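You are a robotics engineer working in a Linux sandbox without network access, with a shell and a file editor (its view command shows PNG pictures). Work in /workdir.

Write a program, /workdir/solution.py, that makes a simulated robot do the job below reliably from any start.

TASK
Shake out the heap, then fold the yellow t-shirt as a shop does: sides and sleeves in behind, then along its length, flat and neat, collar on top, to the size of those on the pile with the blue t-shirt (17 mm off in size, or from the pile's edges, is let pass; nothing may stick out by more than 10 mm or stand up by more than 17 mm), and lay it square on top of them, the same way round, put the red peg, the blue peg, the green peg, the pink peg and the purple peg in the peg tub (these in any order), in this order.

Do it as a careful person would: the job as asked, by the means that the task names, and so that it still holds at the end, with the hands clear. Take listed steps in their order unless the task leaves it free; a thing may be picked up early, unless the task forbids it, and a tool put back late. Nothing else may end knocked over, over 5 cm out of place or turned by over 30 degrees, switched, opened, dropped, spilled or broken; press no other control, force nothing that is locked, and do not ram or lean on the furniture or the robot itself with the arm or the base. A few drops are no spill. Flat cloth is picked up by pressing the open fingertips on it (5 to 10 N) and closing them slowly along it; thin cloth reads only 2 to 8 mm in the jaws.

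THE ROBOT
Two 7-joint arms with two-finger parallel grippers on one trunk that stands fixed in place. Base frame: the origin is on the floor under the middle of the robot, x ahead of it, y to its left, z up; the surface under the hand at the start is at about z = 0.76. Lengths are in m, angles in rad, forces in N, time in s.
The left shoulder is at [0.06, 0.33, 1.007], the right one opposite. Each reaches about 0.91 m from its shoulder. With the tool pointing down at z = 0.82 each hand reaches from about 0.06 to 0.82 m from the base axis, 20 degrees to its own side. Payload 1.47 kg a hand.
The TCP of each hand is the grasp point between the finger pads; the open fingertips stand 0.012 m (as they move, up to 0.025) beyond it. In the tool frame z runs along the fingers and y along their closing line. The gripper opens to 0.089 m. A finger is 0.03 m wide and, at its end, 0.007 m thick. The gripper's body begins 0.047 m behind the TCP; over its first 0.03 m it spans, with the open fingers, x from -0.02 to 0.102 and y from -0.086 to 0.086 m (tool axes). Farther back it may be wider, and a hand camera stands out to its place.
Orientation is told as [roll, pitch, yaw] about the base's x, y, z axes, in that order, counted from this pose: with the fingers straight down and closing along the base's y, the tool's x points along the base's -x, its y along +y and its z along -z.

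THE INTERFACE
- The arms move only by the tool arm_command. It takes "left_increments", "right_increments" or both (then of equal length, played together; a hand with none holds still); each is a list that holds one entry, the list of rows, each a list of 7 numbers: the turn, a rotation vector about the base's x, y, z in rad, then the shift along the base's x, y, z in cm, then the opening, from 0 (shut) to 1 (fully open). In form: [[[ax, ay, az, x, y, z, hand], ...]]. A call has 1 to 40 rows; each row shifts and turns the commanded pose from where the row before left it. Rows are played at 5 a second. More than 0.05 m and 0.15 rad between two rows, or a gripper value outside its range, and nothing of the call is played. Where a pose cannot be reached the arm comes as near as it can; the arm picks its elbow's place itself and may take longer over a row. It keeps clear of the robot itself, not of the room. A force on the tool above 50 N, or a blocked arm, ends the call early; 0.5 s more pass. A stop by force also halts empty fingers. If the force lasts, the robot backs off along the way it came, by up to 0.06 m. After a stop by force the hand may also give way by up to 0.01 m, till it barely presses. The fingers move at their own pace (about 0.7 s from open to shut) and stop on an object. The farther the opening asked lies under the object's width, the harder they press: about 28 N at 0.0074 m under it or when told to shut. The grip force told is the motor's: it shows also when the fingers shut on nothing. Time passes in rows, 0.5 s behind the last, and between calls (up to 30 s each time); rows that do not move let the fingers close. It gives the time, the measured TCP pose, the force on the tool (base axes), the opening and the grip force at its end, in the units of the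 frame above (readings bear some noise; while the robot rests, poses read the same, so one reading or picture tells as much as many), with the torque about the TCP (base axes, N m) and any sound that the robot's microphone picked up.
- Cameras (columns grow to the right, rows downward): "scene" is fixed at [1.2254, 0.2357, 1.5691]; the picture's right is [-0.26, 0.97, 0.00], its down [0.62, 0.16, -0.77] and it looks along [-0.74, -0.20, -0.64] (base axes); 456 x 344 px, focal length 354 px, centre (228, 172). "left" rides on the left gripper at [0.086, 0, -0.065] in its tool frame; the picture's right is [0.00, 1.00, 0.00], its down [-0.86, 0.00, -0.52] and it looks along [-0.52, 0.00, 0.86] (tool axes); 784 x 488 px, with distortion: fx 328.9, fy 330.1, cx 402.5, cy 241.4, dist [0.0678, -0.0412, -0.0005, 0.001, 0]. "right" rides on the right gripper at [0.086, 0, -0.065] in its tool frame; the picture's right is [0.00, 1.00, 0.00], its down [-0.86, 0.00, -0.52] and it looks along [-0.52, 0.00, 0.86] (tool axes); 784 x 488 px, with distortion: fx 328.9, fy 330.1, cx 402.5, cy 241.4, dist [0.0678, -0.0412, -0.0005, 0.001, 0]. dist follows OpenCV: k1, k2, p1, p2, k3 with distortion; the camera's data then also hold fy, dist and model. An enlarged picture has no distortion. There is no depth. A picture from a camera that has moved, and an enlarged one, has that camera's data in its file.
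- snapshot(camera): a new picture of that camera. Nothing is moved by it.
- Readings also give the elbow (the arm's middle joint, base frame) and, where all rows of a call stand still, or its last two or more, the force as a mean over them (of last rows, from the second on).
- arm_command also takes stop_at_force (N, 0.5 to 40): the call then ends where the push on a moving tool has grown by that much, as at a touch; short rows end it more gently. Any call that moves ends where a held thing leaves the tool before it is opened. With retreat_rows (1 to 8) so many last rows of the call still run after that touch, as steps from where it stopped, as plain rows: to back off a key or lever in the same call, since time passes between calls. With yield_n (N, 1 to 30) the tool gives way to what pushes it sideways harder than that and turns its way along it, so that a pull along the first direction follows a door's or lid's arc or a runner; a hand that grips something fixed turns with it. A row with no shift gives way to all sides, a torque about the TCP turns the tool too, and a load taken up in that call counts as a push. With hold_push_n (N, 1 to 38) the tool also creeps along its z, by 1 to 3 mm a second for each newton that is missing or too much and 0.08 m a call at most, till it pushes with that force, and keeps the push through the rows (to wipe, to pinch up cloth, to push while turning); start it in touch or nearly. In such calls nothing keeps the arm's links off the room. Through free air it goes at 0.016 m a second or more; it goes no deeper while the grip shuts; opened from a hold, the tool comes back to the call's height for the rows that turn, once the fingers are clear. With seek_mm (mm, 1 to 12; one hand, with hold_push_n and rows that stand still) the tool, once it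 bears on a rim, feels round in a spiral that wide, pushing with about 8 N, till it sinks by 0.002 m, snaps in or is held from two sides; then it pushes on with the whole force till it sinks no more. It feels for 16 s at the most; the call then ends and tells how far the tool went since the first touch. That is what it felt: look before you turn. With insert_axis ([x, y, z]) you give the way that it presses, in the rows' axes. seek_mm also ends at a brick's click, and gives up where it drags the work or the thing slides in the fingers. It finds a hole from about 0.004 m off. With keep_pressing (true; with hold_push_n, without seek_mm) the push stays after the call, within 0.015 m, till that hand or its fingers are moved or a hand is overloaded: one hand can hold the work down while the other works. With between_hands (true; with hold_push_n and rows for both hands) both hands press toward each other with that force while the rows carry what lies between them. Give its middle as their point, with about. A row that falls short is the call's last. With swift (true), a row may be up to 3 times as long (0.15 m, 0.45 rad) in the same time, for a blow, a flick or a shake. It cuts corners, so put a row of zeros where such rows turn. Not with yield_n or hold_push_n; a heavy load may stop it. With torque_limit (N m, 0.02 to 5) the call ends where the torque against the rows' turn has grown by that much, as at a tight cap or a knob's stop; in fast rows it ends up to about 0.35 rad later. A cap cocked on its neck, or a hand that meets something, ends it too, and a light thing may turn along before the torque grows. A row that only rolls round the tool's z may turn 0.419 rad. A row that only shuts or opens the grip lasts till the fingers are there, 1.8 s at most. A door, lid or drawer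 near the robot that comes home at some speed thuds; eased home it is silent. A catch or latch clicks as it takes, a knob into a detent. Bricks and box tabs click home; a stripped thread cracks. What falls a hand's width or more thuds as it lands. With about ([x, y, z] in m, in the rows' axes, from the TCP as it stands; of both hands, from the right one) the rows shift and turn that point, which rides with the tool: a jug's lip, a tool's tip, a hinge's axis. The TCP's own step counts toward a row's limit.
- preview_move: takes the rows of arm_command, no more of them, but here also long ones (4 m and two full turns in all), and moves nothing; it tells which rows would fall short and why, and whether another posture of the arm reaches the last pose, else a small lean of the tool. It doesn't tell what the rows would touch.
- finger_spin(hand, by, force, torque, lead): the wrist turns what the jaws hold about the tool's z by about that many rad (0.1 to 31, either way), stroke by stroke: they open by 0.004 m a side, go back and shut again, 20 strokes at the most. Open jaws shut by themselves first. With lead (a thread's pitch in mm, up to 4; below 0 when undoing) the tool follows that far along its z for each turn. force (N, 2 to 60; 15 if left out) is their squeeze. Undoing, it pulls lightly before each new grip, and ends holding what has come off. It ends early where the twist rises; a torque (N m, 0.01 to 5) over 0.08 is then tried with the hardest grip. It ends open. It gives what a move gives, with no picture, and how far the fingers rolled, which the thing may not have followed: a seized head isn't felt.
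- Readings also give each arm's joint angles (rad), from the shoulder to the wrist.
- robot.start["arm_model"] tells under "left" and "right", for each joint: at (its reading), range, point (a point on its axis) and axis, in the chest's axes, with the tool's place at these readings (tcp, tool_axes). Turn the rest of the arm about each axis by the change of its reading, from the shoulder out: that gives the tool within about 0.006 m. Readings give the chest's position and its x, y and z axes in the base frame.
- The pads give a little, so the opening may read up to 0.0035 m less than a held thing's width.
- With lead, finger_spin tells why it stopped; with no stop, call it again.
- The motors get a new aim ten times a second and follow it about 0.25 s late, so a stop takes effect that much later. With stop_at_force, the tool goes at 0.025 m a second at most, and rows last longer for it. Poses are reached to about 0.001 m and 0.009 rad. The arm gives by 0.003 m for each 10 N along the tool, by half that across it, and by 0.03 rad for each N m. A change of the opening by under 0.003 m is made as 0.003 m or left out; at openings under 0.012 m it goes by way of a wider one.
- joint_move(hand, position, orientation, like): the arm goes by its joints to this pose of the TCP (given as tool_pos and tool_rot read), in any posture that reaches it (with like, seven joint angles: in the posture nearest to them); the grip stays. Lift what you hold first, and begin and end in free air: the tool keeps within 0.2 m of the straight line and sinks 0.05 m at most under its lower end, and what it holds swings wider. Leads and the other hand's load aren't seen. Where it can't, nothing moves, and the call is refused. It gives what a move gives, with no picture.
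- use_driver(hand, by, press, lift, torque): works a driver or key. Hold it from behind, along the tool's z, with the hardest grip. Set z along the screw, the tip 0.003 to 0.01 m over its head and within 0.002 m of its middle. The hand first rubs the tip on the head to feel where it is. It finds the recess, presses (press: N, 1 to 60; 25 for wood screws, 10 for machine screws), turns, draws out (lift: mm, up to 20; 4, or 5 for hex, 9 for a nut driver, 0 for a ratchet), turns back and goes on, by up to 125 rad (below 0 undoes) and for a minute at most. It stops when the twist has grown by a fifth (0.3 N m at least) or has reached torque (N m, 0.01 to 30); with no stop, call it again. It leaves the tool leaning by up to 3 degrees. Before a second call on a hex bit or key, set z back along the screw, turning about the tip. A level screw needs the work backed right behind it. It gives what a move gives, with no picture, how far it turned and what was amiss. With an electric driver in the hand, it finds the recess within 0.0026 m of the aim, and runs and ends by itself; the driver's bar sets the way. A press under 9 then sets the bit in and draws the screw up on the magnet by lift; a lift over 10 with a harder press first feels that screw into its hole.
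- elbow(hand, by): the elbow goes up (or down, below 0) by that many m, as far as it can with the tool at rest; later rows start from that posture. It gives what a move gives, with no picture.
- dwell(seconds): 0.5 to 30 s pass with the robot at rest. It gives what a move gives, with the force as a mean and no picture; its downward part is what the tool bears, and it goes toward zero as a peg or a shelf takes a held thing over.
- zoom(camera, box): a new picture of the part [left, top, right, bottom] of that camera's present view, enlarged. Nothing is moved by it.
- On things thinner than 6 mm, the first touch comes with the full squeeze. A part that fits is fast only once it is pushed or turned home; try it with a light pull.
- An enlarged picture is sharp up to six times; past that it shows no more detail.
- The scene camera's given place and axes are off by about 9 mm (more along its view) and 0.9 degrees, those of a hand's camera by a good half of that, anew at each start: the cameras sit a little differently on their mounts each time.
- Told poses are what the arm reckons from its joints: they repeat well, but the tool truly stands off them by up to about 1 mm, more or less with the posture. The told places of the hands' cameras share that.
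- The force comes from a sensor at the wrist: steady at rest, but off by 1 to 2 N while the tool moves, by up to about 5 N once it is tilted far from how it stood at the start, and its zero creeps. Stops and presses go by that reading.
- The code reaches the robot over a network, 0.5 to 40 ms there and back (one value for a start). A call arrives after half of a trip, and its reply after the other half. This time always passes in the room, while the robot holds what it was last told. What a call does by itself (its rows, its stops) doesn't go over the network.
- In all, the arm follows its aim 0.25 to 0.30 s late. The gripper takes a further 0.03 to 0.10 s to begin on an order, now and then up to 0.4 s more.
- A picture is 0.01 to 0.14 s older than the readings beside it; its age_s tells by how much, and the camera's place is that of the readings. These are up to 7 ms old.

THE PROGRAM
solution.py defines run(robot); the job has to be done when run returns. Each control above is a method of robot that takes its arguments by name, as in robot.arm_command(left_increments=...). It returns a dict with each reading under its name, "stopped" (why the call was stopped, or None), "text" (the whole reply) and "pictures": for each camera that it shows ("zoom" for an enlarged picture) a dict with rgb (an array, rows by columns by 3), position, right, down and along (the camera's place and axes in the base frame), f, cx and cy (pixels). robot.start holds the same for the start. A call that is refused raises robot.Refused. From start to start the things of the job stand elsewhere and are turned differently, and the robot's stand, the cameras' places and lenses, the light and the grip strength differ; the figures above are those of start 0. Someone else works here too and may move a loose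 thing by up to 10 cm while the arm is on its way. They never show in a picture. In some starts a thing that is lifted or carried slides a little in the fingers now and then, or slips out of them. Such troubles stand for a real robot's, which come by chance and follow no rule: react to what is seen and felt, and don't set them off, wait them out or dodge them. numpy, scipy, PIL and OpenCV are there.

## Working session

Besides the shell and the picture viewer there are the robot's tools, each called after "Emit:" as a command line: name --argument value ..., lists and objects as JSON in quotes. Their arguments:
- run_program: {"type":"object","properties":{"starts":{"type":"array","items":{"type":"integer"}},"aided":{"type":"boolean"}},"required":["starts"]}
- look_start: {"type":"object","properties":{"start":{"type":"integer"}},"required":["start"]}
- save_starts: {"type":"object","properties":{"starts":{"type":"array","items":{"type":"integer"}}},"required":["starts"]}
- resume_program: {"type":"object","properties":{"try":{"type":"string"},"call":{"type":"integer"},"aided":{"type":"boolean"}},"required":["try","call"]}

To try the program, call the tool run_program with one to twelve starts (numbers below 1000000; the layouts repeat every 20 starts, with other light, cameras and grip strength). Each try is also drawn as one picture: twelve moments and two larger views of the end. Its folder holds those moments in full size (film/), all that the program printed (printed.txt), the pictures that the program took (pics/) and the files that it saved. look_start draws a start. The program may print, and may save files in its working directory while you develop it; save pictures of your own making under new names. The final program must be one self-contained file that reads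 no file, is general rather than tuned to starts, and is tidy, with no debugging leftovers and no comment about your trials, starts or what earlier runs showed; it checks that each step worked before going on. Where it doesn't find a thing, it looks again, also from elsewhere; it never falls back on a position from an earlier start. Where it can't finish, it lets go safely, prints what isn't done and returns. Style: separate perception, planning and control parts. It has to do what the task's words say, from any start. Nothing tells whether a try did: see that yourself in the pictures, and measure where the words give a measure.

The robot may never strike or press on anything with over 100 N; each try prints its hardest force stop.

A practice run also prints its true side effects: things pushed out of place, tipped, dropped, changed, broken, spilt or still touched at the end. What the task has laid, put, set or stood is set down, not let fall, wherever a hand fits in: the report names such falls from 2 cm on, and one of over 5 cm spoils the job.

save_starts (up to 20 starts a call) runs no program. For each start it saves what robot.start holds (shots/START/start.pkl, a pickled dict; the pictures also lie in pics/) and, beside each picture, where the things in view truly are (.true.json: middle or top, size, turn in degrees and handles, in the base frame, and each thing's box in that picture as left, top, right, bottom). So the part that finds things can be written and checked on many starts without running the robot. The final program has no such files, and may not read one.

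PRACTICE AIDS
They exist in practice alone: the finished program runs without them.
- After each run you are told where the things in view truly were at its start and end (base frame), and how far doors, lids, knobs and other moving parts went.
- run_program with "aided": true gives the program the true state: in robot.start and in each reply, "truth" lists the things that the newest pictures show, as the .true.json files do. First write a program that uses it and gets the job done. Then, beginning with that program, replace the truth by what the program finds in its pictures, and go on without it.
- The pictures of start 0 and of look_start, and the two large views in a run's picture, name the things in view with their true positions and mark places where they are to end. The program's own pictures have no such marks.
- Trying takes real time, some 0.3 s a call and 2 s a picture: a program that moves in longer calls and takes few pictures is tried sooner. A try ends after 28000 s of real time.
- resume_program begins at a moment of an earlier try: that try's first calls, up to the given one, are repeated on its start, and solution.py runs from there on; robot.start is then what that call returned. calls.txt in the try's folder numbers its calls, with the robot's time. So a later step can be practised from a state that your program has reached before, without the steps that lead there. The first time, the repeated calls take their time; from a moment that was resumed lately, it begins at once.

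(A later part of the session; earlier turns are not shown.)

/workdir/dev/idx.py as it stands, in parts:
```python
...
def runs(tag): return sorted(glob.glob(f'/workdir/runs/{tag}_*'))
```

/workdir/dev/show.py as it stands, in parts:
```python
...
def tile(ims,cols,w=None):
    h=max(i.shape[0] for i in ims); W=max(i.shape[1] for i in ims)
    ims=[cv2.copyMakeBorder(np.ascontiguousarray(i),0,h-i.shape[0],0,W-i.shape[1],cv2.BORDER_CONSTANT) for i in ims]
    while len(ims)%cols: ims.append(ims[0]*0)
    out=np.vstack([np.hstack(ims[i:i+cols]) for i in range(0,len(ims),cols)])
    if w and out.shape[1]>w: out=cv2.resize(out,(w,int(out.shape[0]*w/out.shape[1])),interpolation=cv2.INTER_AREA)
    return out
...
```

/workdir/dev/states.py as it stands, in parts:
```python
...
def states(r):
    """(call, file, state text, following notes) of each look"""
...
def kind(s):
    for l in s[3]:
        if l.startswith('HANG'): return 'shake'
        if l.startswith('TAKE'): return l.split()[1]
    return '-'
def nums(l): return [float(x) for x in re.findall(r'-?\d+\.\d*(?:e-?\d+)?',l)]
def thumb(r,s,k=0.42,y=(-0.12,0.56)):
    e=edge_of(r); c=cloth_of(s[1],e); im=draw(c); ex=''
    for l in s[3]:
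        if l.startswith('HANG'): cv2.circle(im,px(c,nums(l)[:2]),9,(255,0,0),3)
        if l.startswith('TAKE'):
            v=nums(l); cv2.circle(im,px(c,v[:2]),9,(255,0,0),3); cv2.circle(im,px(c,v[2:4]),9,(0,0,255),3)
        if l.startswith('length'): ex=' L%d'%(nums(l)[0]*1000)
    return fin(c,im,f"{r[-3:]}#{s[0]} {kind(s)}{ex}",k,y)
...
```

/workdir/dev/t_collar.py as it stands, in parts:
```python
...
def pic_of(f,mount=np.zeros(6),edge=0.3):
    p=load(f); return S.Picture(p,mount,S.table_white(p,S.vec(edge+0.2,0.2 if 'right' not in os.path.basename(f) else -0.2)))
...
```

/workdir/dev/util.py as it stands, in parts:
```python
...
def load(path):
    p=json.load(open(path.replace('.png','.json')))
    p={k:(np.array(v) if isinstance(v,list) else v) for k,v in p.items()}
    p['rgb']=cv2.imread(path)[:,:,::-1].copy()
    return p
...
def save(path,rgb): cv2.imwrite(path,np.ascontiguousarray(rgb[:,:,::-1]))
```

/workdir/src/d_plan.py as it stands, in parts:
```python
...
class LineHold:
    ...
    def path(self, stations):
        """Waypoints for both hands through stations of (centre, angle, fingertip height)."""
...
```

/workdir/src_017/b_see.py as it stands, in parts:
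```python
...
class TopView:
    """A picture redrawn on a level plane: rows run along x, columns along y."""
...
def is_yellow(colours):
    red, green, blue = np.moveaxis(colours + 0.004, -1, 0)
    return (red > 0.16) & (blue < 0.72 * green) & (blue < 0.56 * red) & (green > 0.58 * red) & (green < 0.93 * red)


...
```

```bash
cd /workdir; for r in runs/018_start140 runs/018_start146; do grep -v '   \. ' $r/notes.txt | tail -32 | cut -c1-520; ls $r/pics | grep png | tail -22 | tr '\n' ' '; echo; done; python3 - <<'E'
import json
t=json.load(open('/workdir/shots/0/pics/000_scene.true.json')) if __import__('os').path.exists('/workdir/shots/0/pics/000_scene.true.json') else None
print(json.dumps(t)[:3000])
E
```

```text
#117 [311s r2247]    half True 0.0009 length 0.4329 folds [0.088  0.0868] waver 0.0028
#119 [320s r2290] TAKE second fold [0.7154 0.2436] [0.4232 0.0305] span 0.3616 gaps 0.0048 0.0045
#124 [330s r2366]    T left {'centre': [0.538, 0.208, 0.768], 'corners': [[0.301, 0.149, 0.763], [0.415, 0.001, 0.767], [0.739, 0.244, 0.768], [0.636, 0.389, 0.772]], 'top_z': 0.793, 'own_corners': [[0.332, 0.102, 0.762], [0.378, 0.042, 0.762], [0.624, 0.281, 0.765], [0.635, 0.228, 0.768]], 'lies_open': 0.52, 'neck': [0.699, 0.331, 0.768]}
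#124 [330s r2367] STATE 2 area 0.0751 neck 0.0034 0.0494 up False [] hem False
#126 [344s r2487] TAKE side [0.7254 0.255 ] [0.4159 0.0321] span 0.3815 gaps 0.0061 0.0064
#129 [350s r2548]    T scene {'centre': [0.457, 0.194, 1.106], 'corners': [[0.456, 0.405, 1.193], [0.452, -0.033, 0.986], [0.469, -0.031, 1.027], [0.472, 0.397, 1.1]], 'top_z': 1.228, 'own_corners': [[0.452, -0.033, 0.986], [0.461, -0.024, 1.174], [0.466, 0.312, 1.082], [0.443, 0.288, 0.911]], 'lies_open': 0.14, 'neck': [0.465, 0.391, 1.138]}
#129 [350s r2548] forward 1
#134 [364s r2631]    T left {'centre': [0.592, 0.181, 0.765], 'corners': [[0.387, 0.286, 0.768], [0.465, -0.045, 0.769], [0.719, -0.044, 0.771], [0.706, 0.371, 0.772]], 'top_z': 0.782, 'own_corners': [[0.465, -0.045, 0.769], [0.664, -0.043, 0.762], [0.581, 0.288, 0.761], [0.393, 0.28, 0.766]], 'lies_open': 0.76, 'neck': [0.623, 0.379, 0.762]}
#134 [364s r2632] STATE 0 area 0.1161 neck 0.0011 0.0535 up True [(-1, np.True_, 0.0014)] hem False
#136 [372s r2666] TAKE first fold [0.5562 0.3482] [ 0.5552 -0.0275] span 0.3757 gaps 0.0048 0.0048
#142 [387s r2759]    T left {'centre': [0.555, 0.184, 0.766], 'corners': [[0.304, 0.143, 0.77], [0.446, -0.044, 0.772], [0.768, 0.116, 0.77], [0.636, 0.388, 0.776]], 'top_z': 0.784, 'own_corners': [[0.334, 0.099, 0.762], [0.445, -0.041, 0.762], [0.75, 0.088, 0.763], [0.63, 0.241, 0.769]], 'lies_open': 0.75, 'neck': [0.695, 0.327, 0.762]}
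#142 [387s r2760] STATE 1 area 0.1123 neck 0.0008 0.0556 up True [(1, np.True_, 0.0016)] hem False
#142 [387s r2760]    half True 0.0016 length 0.4308 folds [0.0848 0.0812] waver 0.0039
#144 [394s r2791] TAKE second fold [0.7167 0.2429] [0.4262 0.0304] span 0.36 gaps 0.0045 0.0038
#149 [405s r2851]    T left {'centre': [0.542, 0.205, 0.769], 'corners': [[0.308, 0.14, 0.772], [0.419, -0.004, 0.774], [0.742, 0.242, 0.774], [0.637, 0.389, 0.775]], 'top_z': 0.789, 'own_corners': [[0.337, 0.101, 0.762], [0.397, 0.045, 0.77], [0.611, 0.304, 0.765], [0.631, 0.234, 0.768]], 'lies_open': 0.53, 'neck': [0.697, 0.326, 0.762]}
#149 [405s r2852] STATE 2 area 0.0768 neck 0.0012 0.053 up True [] hem False
#149 [405s r2852]    strip 0.4417 0.1872 0.0038 (np.float64(0.0014739699046748714), np.float64(-0.0059413144130814844))
#151 [407s r2855]    T right {'centre': [0.542, 0.205, 0.769], 'corners': [[0.308, 0.14, 0.772], [0.419, -0.004, 0.774], [0.742, 0.242, 0.774], [0.637, 0.389, 0.775]], 'top_z': 0.789, 'own_corners': [[0.337, 0.101, 0.762], [0.397, 0.045, 0.77], [0.611, 0.304, 0.765], [0.631, 0.234, 0.768]], 'lies_open': 0.53, 'neck': [0.697, 0.326, 0.762]}
#153 [408s r2859]    T right {'centre': [0.542, 0.205, 0.769], 'corners': [[0.308, 0.14, 0.772], [0.419, -0.004, 0.774], [0.742, 0.242, 0.774], [0.637, 0.389, 0.775]], 'top_z': 0.789, 'own_corners': [[0.337, 0.101, 0.762], [0.397, 0.045, 0.77], [0.611, 0.304, 0.765], [0.631, 0.234, 0.768]], 'lies_open': 0.53, 'neck': [0.697, 0.326, 0.762]}
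#153 [408s r2859] PILE [ 0.4526 -0.2251] 1.9209 0.2263 0.1883 0.8031 {'inset': 0.045, 'lays': 1, 'pitch': 0, 'time': 430, 'again': 250}
#153 [408s r2859]    close 17.581 [0.323, 0.616]
#155 [423s r2978] TAKE stack [0.5075 0.2274] [0.555  0.1654] span 0.0781 gaps 0.0077 0.0077
#156 [430s r3045] PEEK hang 0.0067 0.007
#158 [430s r3048]    T left {'centre': [0.607, -0.222, 0.964], 'corners': [[0.568, -0.286, 0.858], [0.662, -0.302, 0.88], [0.659, -0.15, 0.891], [0.58, -0.145, 0.901]], 'top_z': 1.077, 'own_corners': [[0.604, -0.182, 0.853], [0.611, -0.268, 0.855], [0.625, -0.197, 0.914], [0.585, -0.232, 0.931]], 'lies_open': 0.12, 'neck': [0.641, -0.22, 0.855]}
#159 [430s r3050]    T right {'centre': [0.607, -0.222, 0.964], 'corners': [[0.568, -0.286, 0.859], [0.662, -0.302, 0.88], [0.659, -0.151, 0.891], [0.58, -0.145, 0.901]], 'top_z': 1.077, 'own_corners': [[0.605, -0.182, 0.853], [0.61, -0.268, 0.854], [0.625, -0.197, 0.914], [0.585, -0.232, 0.931]], 'lies_open': 0.12, 'neck': [0.641, -0.219, 0.855]}
#160 [433s r3093] PEEK laid 0.0067 0.007
#162 [433s r3096]    T left {'centre': [0.438, -0.228, 0.819], 'corners': [[0.352, -0.308, 0.827], [0.531, -0.337, 0.822], [0.542, -0.139, 0.829], [0.35, -0.145, 0.82]], 'top_z': 0.844, 'own_corners': [[0.538, -0.174, 0.807], [0.525, -0.303, 0.807], [0.499, -0.208, 0.828], [0.454, -0.239, 0.822]], 'lies_open': 0.26, 'neck': [0.548, -0.231, 0.803]}
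#163 [433s r3098]    T right {'centre': [0.438, -0.228, 0.819], 'corners': [[0.352, -0.308, 0.827], [0.531, -0.337, 0.822], [0.542, -0.139, 0.829], [0.35, -0.145, 0.82]], 'top_z': 0.844, 'own_corners': [[0.538, -0.174, 0.807], [0.525, -0.303, 0.807], [0.499, -0.208, 0.828], [0.454, -0.239, 0.822]], 'lies_open': 0.26, 'neck': [0.548, -0.231, 0.803]}
#167 [441s r3124]    T right {'centre': [0.439, -0.228, 0.819], 'corners': [[0.343, -0.31, 0.817], [0.532, -0.337, 0.82], [0.543, -0.138, 0.826], [0.345, -0.141, 0.824]], 'top_z': 0.845, 'own_corners': [[0.539, -0.174, 0.806], [0.525, -0.302, 0.806], [0.5, -0.208, 0.826], [0.455, -0.239, 0.822]], 'lies_open': 0.27, 'neck': [0.548, -0.231, 0.803]}
#169 [443s r3127]    T right {'centre': [0.439, -0.228, 0.819], 'corners': [[0.343, -0.31, 0.817], [0.532, -0.337, 0.82], [0.543, -0.138, 0.826], [0.345, -0.141, 0.824]], 'top_z': 0.845, 'own_corners': [[0.539, -0.174, 0.806], [0.525, -0.302, 0.806], [0.5, -0.208, 0.826], [0.455, -0.239, 0.822]], 'lies_open': 0.27, 'neck': [0.548, -0.231, 0.803]}
#171 [444s r3130]    T right {'centre': [0.439, -0.228, 0.819], 'corners': [[0.343, -0.31, 0.817], [0.532, -0.337, 0.82], [0.543, -0.138, 0.826], [0.345, -0.141, 0.824]], 'top_z': 0.845, 'own_corners': [[0.539, -0.174, 0.806], [0.525, -0.302, 0.806], [0.5, -0.208, 0.826], [0.455, -0.239, 0.822]], 'lies_open': 0.27, 'neck': [0.548, -0.231, 0.803]}
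#171 [444s r3130] MISFIT [-0.0044  0.0056  0.0194 -0.0024]
106_left.png 118_left.png 124_scene.png 130_left.png 139_left.png 149_left.png 157_left.png 163_scene.png 168_left.png 177_left.png 185_left.png 187_right.png 189_right.png 194_zoom.png 195_left.png 196_right.png 198_zoom.png 199_left.png 200_right.png 205_right.png 207_right.png 209_right.png 
#108 [285s r1938]    hem 0.0038 0.1379
#108 [285s r1939] STATE 0 area 0.1246 neck 0.0012 0.0535 up True [(-1, np.True_, 0.0022)] hem True
#110 [294s r1972] TAKE first fold [0.5254 0.3609] [ 0.5221 -0.0079] span 0.3688 gaps 0.0048 0.0048
#116 [311s r2115]    ! left hand out of reach, approached as far as the arm can: row 1
#117 [311s r2117]    T left {'centre': [0.55, 0.19, 0.766], 'corners': [[0.299, 0.149, 0.765], [0.439, -0.036, 0.769], [0.756, 0.107, 0.769], [0.634, 0.396, 0.775]], 'top_z': 0.785, 'own_corners': [[0.34, 0.094, 0.762], [0.445, -0.033, 0.762], [0.751, 0.084, 0.767], [0.651, 0.241, 0.761]], 'lies_open': 0.75, 'neck': [0.693, 0.333, 0.762]}
#117 [311s r2117] STATE 1 area 0.1112 neck 0.0011 0.0521 up True [(1, np.True_, 0.0025)] hem False
#117 [311s r2117]    half True 0.0025 length 0.4399 folds [0.0879 0.0795] waver 0.0045
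#119 [318s r2164] TAKE second fold [0.7083 0.2497] [0.4109 0.0318] span 0.3686 gaps 0.0044 0.0044
#124 [328s r2238]    T left {'centre': [0.537, 0.212, 0.768], 'corners': [[0.302, 0.148, 0.762], [0.405, 0.003, 0.766], [0.732, 0.256, 0.778], [0.636, 0.396, 0.773]], 'top_z': 0.787, 'own_corners': [[0.344, 0.094, 0.762], [0.382, 0.047, 0.762], [0.608, 0.301, 0.765], [0.654, 0.235, 0.761]], 'lies_open': 0.54, 'neck': [0.695, 0.33, 0.762]}
#124 [328s r2239] STATE 2 area 0.078 neck 0.0014 0.0496 up True [] hem False
#124 [328s r2239]    strip 0.4439 0.1883 0.0044 (np.float64(-0.00039238645457225505), np.float64(-0.0032238585635868027))
#126 [330s r2242]    T right {'centre': [0.537, 0.212, 0.768], 'corners': [[0.302, 0.148, 0.762], [0.405, 0.003, 0.766], [0.732, 0.256, 0.778], [0.636, 0.396, 0.773]], 'top_z': 0.787, 'own_corners': [[0.344, 0.094, 0.762], [0.382, 0.047, 0.762], [0.608, 0.301, 0.765], [0.654, 0.235, 0.761]], 'lies_open': 0.54, 'neck': [0.695, 0.33, 0.762]}
#128 [332s r2246]    T right {'centre': [0.537, 0.212, 0.768], 'corners': [[0.302, 0.148, 0.762], [0.405, 0.003, 0.766], [0.732, 0.256, 0.778], [0.636, 0.396, 0.773]], 'top_z': 0.787, 'own_corners': [[0.344, 0.094, 0.762], [0.382, 0.047, 0.762], [0.608, 0.301, 0.765], [0.654, 0.235, 0.761]], 'lies_open': 0.54, 'neck': [0.695, 0.33, 0.762]}
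#128 [332s r2247] PILE [ 0.447  -0.1934] 0.2737 0.2244 0.1869 0.801 {'inset': 0.035, 'lays': 2, 'pitch': 0, 'time': 430, 'again': 250}
#128 [332s r2247]    close 8.4126 [0.335, 0.614]
#130 [346s r2359] TAKE stack [0.4919 0.2466] [0.5573 0.1571] span 0.1108 gaps 0.0076 0.0072
#131 [353s r2440] PEEK hang 0.0072 0.0068
#133 [353s r2444]    T left {'centre': [0.603, -0.19, 0.966], 'corners': [[0.579, -0.11, 0.871], [0.563, -0.267, 0.902], [0.662, -0.259, 0.886], [0.65, -0.101, 0.877]], 'top_z': 1.074, 'own_corners': [[0.584, -0.173, 0.863], [0.595, -0.245, 0.859], [0.603, -0.195, 0.911], [0.587, -0.193, 0.905]], 'lies_open': 0.11, 'neck': [0.624, -0.186, 0.852]}
#134 [353s r2445]    T right {'centre': [0.603, -0.19, 0.966], 'corners': [[0.579, -0.11, 0.871], [0.565, -0.268, 0.913], [0.662, -0.259, 0.886], [0.65, -0.101, 0.877]], 'top_z': 1.074, 'own_corners': [[0.584, -0.173, 0.863], [0.595, -0.245, 0.859], [0.603, -0.195, 0.911], [0.586, -0.192, 0.905]], 'lies_open': 0.11, 'neck': [0.624, -0.186, 0.852]}
#135 [357s r2493] PEEK laid 0.0076 0.0068
#137 [357s r2496]    T left {'centre': [0.434, -0.194, 0.816], 'corners': [[0.35, -0.105, 0.806], [0.35, -0.284, 0.819], [0.514, -0.299, 0.83], [0.531, -0.091, 0.801]], 'top_z': 0.844, 'own_corners': [[0.523, -0.174, 0.815], [0.512, -0.286, 0.819], [0.502, -0.233, 0.817], [0.486, -0.199, 0.813]], 'lies_open': 0.28, 'neck': [0.55, -0.187, 0.803]}
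#138 [357s r2499]    T right {'centre': [0.434, -0.194, 0.816], 'corners': [[0.349, -0.105, 0.807], [0.35, -0.284, 0.819], [0.514, -0.299, 0.83], [0.531, -0.091, 0.801]], 'top_z': 0.844, 'own_corners': [[0.523, -0.174, 0.815], [0.512, -0.286, 0.819], [0.502, -0.233, 0.817], [0.486, -0.199, 0.813]], 'lies_open': 0.28, 'neck': [0.55, -0.187, 0.803]}
#139 [361s r2549] PEEK hang 0.0072 0.0068
#141 [361s r2552]    T left {'centre': [0.608, -0.191, 0.97], 'corners': [[0.59, -0.104, 0.999], [0.585, -0.276, 0.918], [0.66, -0.283, 0.898], [0.648, -0.089, 0.885]], 'top_z': 1.079, 'own_corners': [[0.598, -0.178, 0.868], [0.623, -0.261, 0.867], [0.623, -0.215, 0.91], [0.604, -0.199, 0.915]], 'lies_open': 0.11, 'neck': [0.627, -0.189, 0.856]}
#142 [361s r2554]    T right {'centre': [0.607, -0.191, 0.97], 'corners': [[0.59, -0.104, 0.999], [0.584, -0.276, 0.918], [0.659, -0.283, 0.898], [0.647, -0.089, 0.885]], 'top_z': 1.079, 'own_corners': [[0.597, -0.178, 0.868], [0.621, -0.261, 0.867], [0.622, -0.215, 0.909], [0.603, -0.199, 0.915]], 'lies_open': 0.11, 'neck': [0.626, -0.189, 0.856]}
#143 [365s r2599] PEEK laid 0.0076 0.0068
#145 [365s r2603]    T left {'centre': [0.436, -0.195, 0.815], 'corners': [[0.35, -0.106, 0.807], [0.349, -0.283, 0.818], [0.517, -0.302, 0.8], [0.533, -0.091, 0.805]], 'top_z': 0.842, 'own_corners': [[0.525, -0.18, 0.808], [0.522, -0.282, 0.808], [0.499, -0.231, 0.818], [0.488, -0.202, 0.82]], 'lies_open': 0.29, 'neck': [0.549, -0.188, 0.803]}
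#146 [365s r2605]    T right {'centre': [0.436, -0.195, 0.815], 'corners': [[0.35, -0.106, 0.807], [0.349, -0.283, 0.818], [0.517, -0.302, 0.8], [0.533, -0.091, 0.805]], 'top_z': 0.842, 'own_corners': [[0.525, -0.18, 0.808], [0.522, -0.282, 0.808], [0.499, -0.231, 0.818], [0.488, -0.202, 0.82]], 'lies_open': 0.28, 'neck': [0.549, -0.188, 0.803]}
#150 [373s r2630]    T right {'centre': [0.435, -0.195, 0.815], 'corners': [[0.341, -0.104, 0.819], [0.34, -0.285, 0.817], [0.52, -0.299, 0.821], [0.534, -0.091, 0.804]], 'top_z': 0.842, 'own_corners': [[0.525, -0.18, 0.808], [0.523, -0.283, 0.807], [0.5, -0.231, 0.818], [0.489, -0.202, 0.819]], 'lies_open': 0.3, 'neck': [0.55, -0.188, 0.803]}
#152 [375s r2633]    T right {'centre': [0.435, -0.195, 0.815], 'corners': [[0.341, -0.104, 0.819], [0.34, -0.285, 0.817], [0.52, -0.299, 0.821], [0.534, -0.091, 0.804]], 'top_z': 0.842, 'own_corners': [[0.525, -0.18, 0.808], [0.523, -0.283, 0.807], [0.5, -0.231, 0.818], [0.489, -0.202, 0.819]], 'lies_open': 0.3, 'neck': [0.55, -0.188, 0.803]}
#154 [376s r2635]    T right {'centre': [0.435, -0.195, 0.815], 'corners': [[0.341, -0.104, 0.819], [0.34, -0.285, 0.817], [0.52, -0.299, 0.821], [0.534, -0.091, 0.804]], 'top_z': 0.842, 'own_corners': [[0.525, -0.18, 0.808], [0.523, -0.283, 0.807], [0.5, -0.231, 0.818], [0.489, -0.202, 0.819]], 'lies_open': 0.3, 'neck': [0.55, -0.188, 0.803]}
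#154 [376s r2636] MISFIT [-0.004   0.0011  0.0233  0.0048]
123_left.png 132_scene.png 137_left.png 148_left.png 156_left.png 158_right.png 160_right.png 165_zoom.png 166_left.png 167_right.png 169_zoom.png 170_left.png 171_right.png 173_zoom.png 174_left.png 175_right.png 178_zoom.png 179_left.png 180_right.png 184_right.png 186_right.png 188_right.png 
{"time_s": 0.0, "things": [{"name": "yellow t-shirt", "centre": [0.507, 0.421, 0.792], "corners": [[0.408, 0.466, 0.762], [0.578, 0.322, 0.763], [0.608, 0.371, 0.764], [0.459, 0.538, 0.768]], "top_z": 0.871, "own_corners": [[0.586, 0.425, 0.761], [0.514, 0.417, 0.761], [0.457, 0.519, 0.761], [0.562, 0.344, 0.761]], "lies_open": 0.2, "neck": [0.422, 0.444, 0.765], "box": [320, 206, 399, 271]}, {"name": "red peg", "centre": [0.628, -0.219, 0.774], "size": [0.074, 0.017, 0.012], "yaw": 93.0, "tilt": 0, "foot_top_z": [0.768, 0.78], "box": [121, 225, 146, 234]}, {"name": "peg tub", "top": [0.677, -0.352, 0.764], "size": [0.114, 0.114], "yaw": -91.0}, {"name": "blue peg", "centre": [0.653, -0.111, 0.774], "size": [0.074, 0.017, 0.012], "yaw": 86.0, "tilt": 0, "foot_top_z": [0.768, 0.78], "box": [151, 237, 177, 249]}, {"name": "green peg", "centre": [0.678, -0.219, 0.774], "size": [0.074, 0.017, 0.012], "yaw": 92.0, "tilt": 0, "foot_top_z": [0.768, 0.78], "box": [112, 237, 139, 248]}, {"name": "pink peg", "centre": [0.703, -0.111, 0.774], "size": [0.074, 0.017, 0.012], "yaw": 88.0, "tilt": 0, "foot_top_z": [0.768, 0.78], "box": [144, 251, 170, 263]}, {"name": "purple peg", "centre": [0.728, -0.219, 0.774], "size": [0.074, 0.017, 0.012], "yaw": 94.0, "tilt": 0, "foot_top_z": [0.768, 0.78], "box": [103, 251, 131, 262]}, {"name": "folded blue t-shirt", "centre": [0.455, -0.226, 0.791], "size": [0.189, 0.229, 0.021], "yaw": -89.0, "tilt":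 0, "foot_top_z": [0.781, 0.802], "box": [117, 164, 188, 214]}, {"name": "folded white t-shirt", "centre": [0.465, -0.222, 0.77], "size": [0.189, 0.229, 0.021], "yaw": -91.0, "tilt": 0, "foot_top_z": [0.758, 0.782], "box": [119, 176, 190, 220]}, {"name": "little wooden board", "centre": [0.678, -0.165, 0.764], "size": [0.14, 0.21, 0.008], "yaw": 0.0, "tilt": 0, "foot_top_z": [0.76, 0.768], "box": [98, 224, 187, 278]}, {"name": "lid", "centre": [0.65, -0.505, 0.997], "size": [0.054, 0.054, 0.028], "yaw": 90.0, "tilt": 0, "foot_top_z": [0.983, 1.011], "box": [4, 151, 30, 171]}, {"name": "peg tub", "centre": [0.677, -0.352, 0.785], "size": [0.13, 0.13, 0.05], "yaw": -91.0, "tilt": 0, "foot_top_z": [0.76, 0.81], "box": [50, 207, 112, 256]}, {"name": "orange flask", "centre": [0.65, -0.505, 0.884], "size": [0.07, 0.07, 0.248], "yaw": 90.0, "tilt": 0, "foot_top_z": [0.76, 1.008], "box": [8, 162, 59, 229]}]}
```

```bash
cd /workdir; rm -f /tmp/a.png; python3 - <<'E'
import sys; sys.path.insert(0,'/workdir')
from dev.vv import *
ims=[]
for r,fs in (('140',['185_left','209_right']),('146',['156_left','188_right'])):
    f=f'/workdir/runs/018_start{r}/pics/'
    ims.append(top(f+fs[0]+'.png',(0.28,0.78,-0.05,0.45,0.0007),0.768))
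    ims.append(top(f+fs[1]+'.png',(0.30,0.60,-0.36,-0.06,0.00042),0.82))
save('/tmp/a.png',tile(ims,2,1500))
E
```

```text
(no output)
```

View /tmp/a.png

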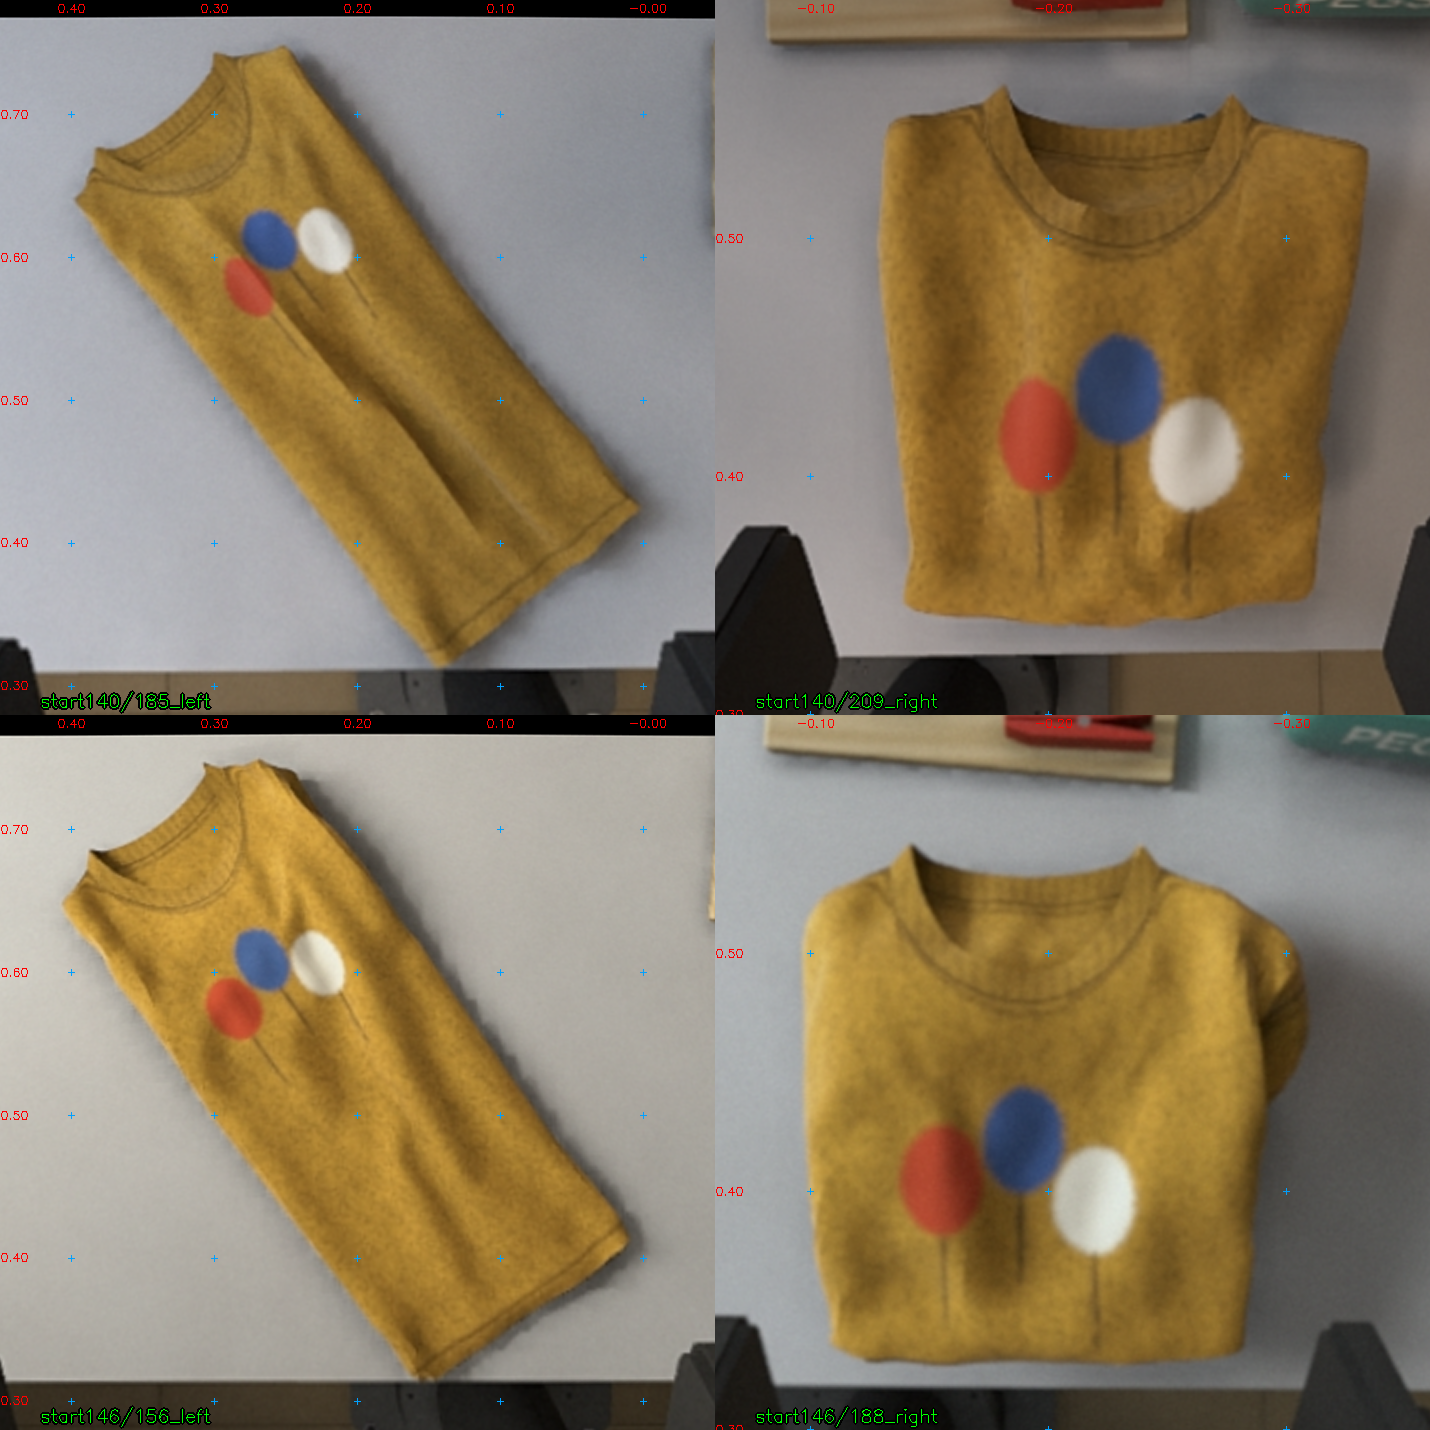

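```bash
cd /workdir; cat > dev/stereo.py <<'E'
import sys; sys.path.insert(0,'/workdir')
from dev.states import *
from scipy import ndimage
def mounts(r):
    v=nums(' '.join(open(r+'/notes.txt').read().split('SURVEY')[1].split('#')[0].split()))
    return {'left':np.array(v[3:9]),'right':np.array(v[9:15])}
def height(ps,lo,hi,zs,step=0.0008,win=9):
    cost=[]
    for z in zs:
        vs=[]
        for p in ps:
            g=np.log(S.TopView(p,lo,hi,z,step).colours[...,:2].sum(-1)+0.05)
            g=cv2.GaussianBlur(g,(0,0),0.9)-cv2.GaussianBlur(g,(0,0),5)
            g/=np.sqrt(cv2.GaussianBlur(g*g,(0,0),5))+2e-3
            vs.append(g)
        cost.append(cv2.GaussianBlur(np.var(vs,0),(0,0),win/2))
    cost=np.array(cost); cost=ndimage.gaussian_filter1d(cost,1,0)
    return zs[cost.argmin(0)],cost.min(0)
def show_height(ps,lo,hi,z0,z1,txt=''):
    zs=np.arange(z0-0.01,z1+0.01,0.001); h,c=height(ps,lo,hi,zs)
    v=S.TopView(ps[-1],lo,hi,(z0+z1)/2,0.0008); m=ndimage.binary_fill_holes(S.is_yellow(v.colours))
    im=cv2.applyColorMap(np.clip((h-z0)/(z1-z0)*255,0,255).astype(np.uint8),cv2.COLORMAP_TURBO)[...,::-1].copy(); im[~m]//=4
    q=np.percentile(h[ndimage.binary_erosion(m,iterations=6)],[5,25,50,75,90,99])
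    return lab(im[::-1,::-1],txt+' '+' '.join('%d'%(x*1000) for x in q)),np.ascontiguousarray(np.clip(v.colours*200,0,255).astype(np.uint8)[::-1,::-1]),h
E
rm -f /tmp/a.png; python3 - <<'E'
import sys; sys.path.insert(0,'/workdir')
from dev.stereo import *
ims=[]
for r,fs,c in (('140',['205','207','209'],(0.45,-0.225)),('146',['184','186','188'],(0.447,-0.193))):
    R=f'/workdir/runs/018_start{r}'; m=mounts(R)['right']; print(m)
    ps=[pic_of(f'{R}/pics/{f}_right.png',m) for f in fs]; c=np.array(c)
    a,b,h=show_height(ps,c-0.16,c+0.16,0.80,0.85,r); ims+=[a,b]
save('/tmp/a.png',cv2.resize(tile(ims,4),None,fx=1.2,fy=1.2))
E
```

```text
[ 0.0014  0.0034  0.0023 -0.0002 -0.0009  0.0171]
[-0.0011 -0.0075 -0.0031  0.0017  0.0001 -0.0013]
```

View /tmp/a.png

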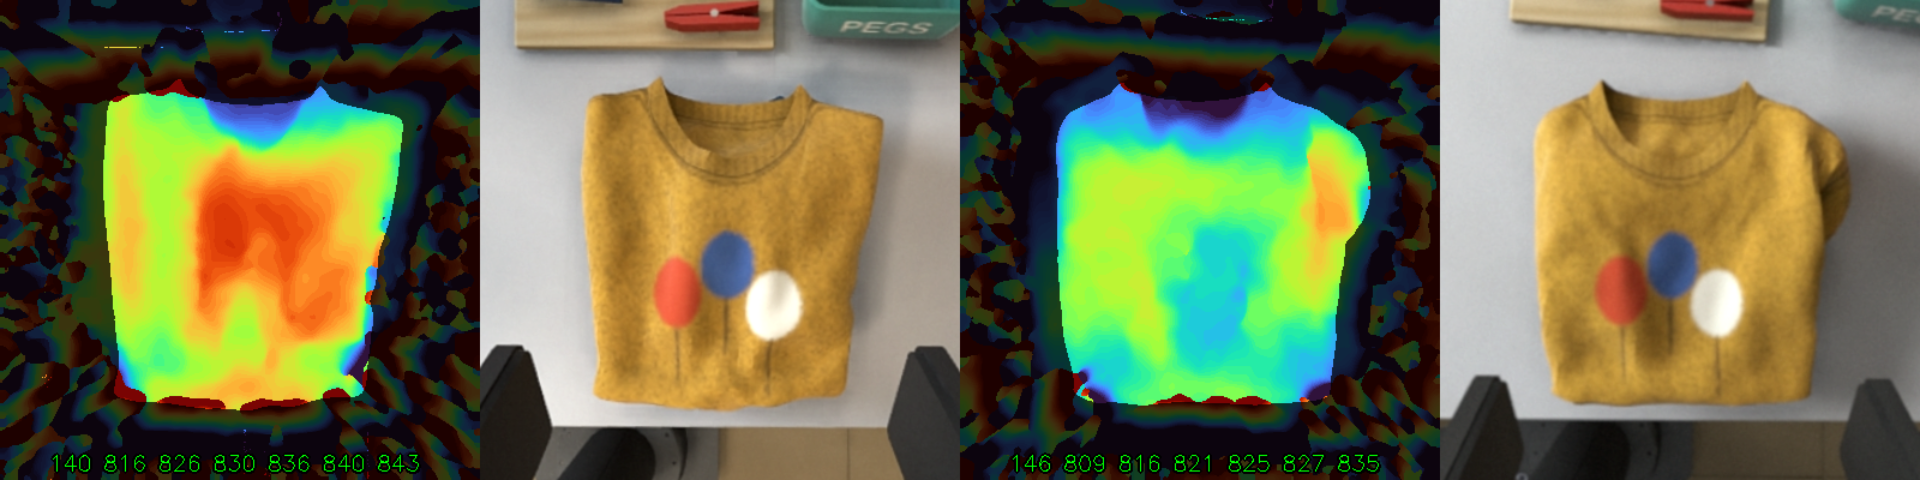

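```bash
cd /workdir; rm -f /tmp/a.png; python3 - <<'E'
import sys; sys.path.insert(0,'/workdir')
from dev.states import *
ims=[]
for r in runs('017')+runs('018'):
    ss=states(r)
    for a,b in zip(ss,ss[1:]):
        if kind(a)=='side' and not any('TROUBLE' in l for l in a[3]):
            try: ims.append(thumb(r,b,0.46,(-0.12,0.5)))
            except S.Trouble: pass
print(len(ims))
save('/tmp/a.png',tile(ims[-42:],7,2000))
E
```

```text
56
```

View /tmp/a.png

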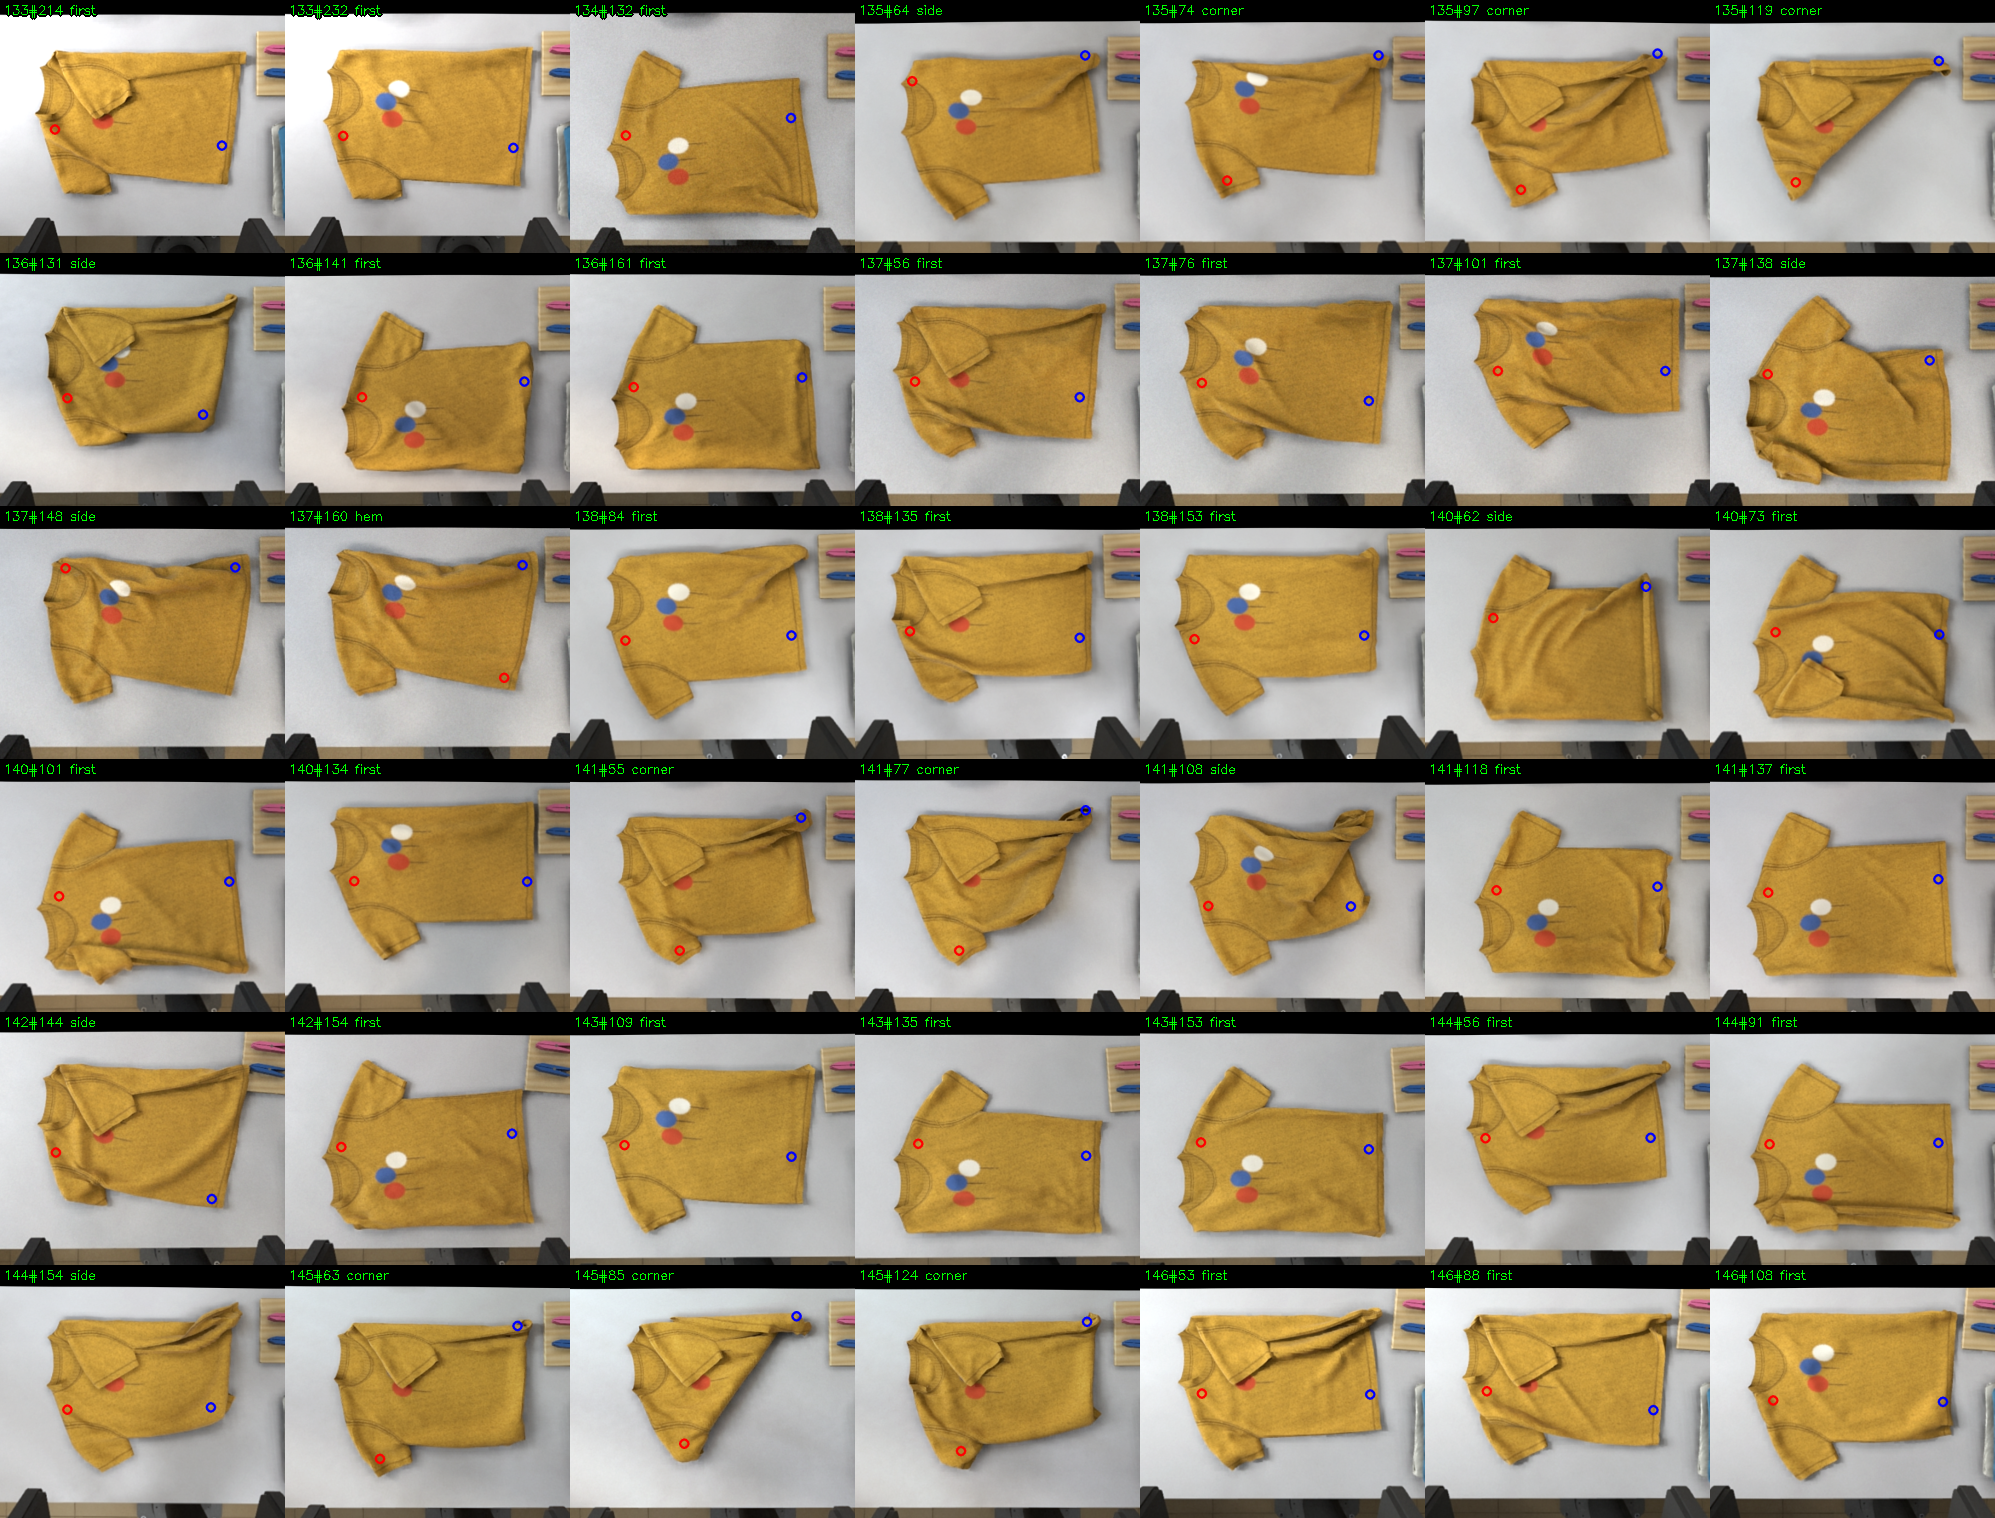

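```bash
cd /workdir; rm -f /tmp/a.png; python3 - <<'E'
import sys; sys.path.insert(0,'/workdir')
from dev.states import *
ims=[]
for want in ('first','second'):
  for r in runs('018'):
    ss=states(r)
    for a,b in zip(ss,ss[1:]):
        if kind(a)==want and not any('TROUBLE' in l for l in a[3]):
            try: ims.append(thumb(r,b,0.46,(-0.12,0.5)))
            except S.Trouble: pass
print(len(ims))
save('/tmp/a.png',tile(ims[-42:],7,2000))
E
```

```text
36
```

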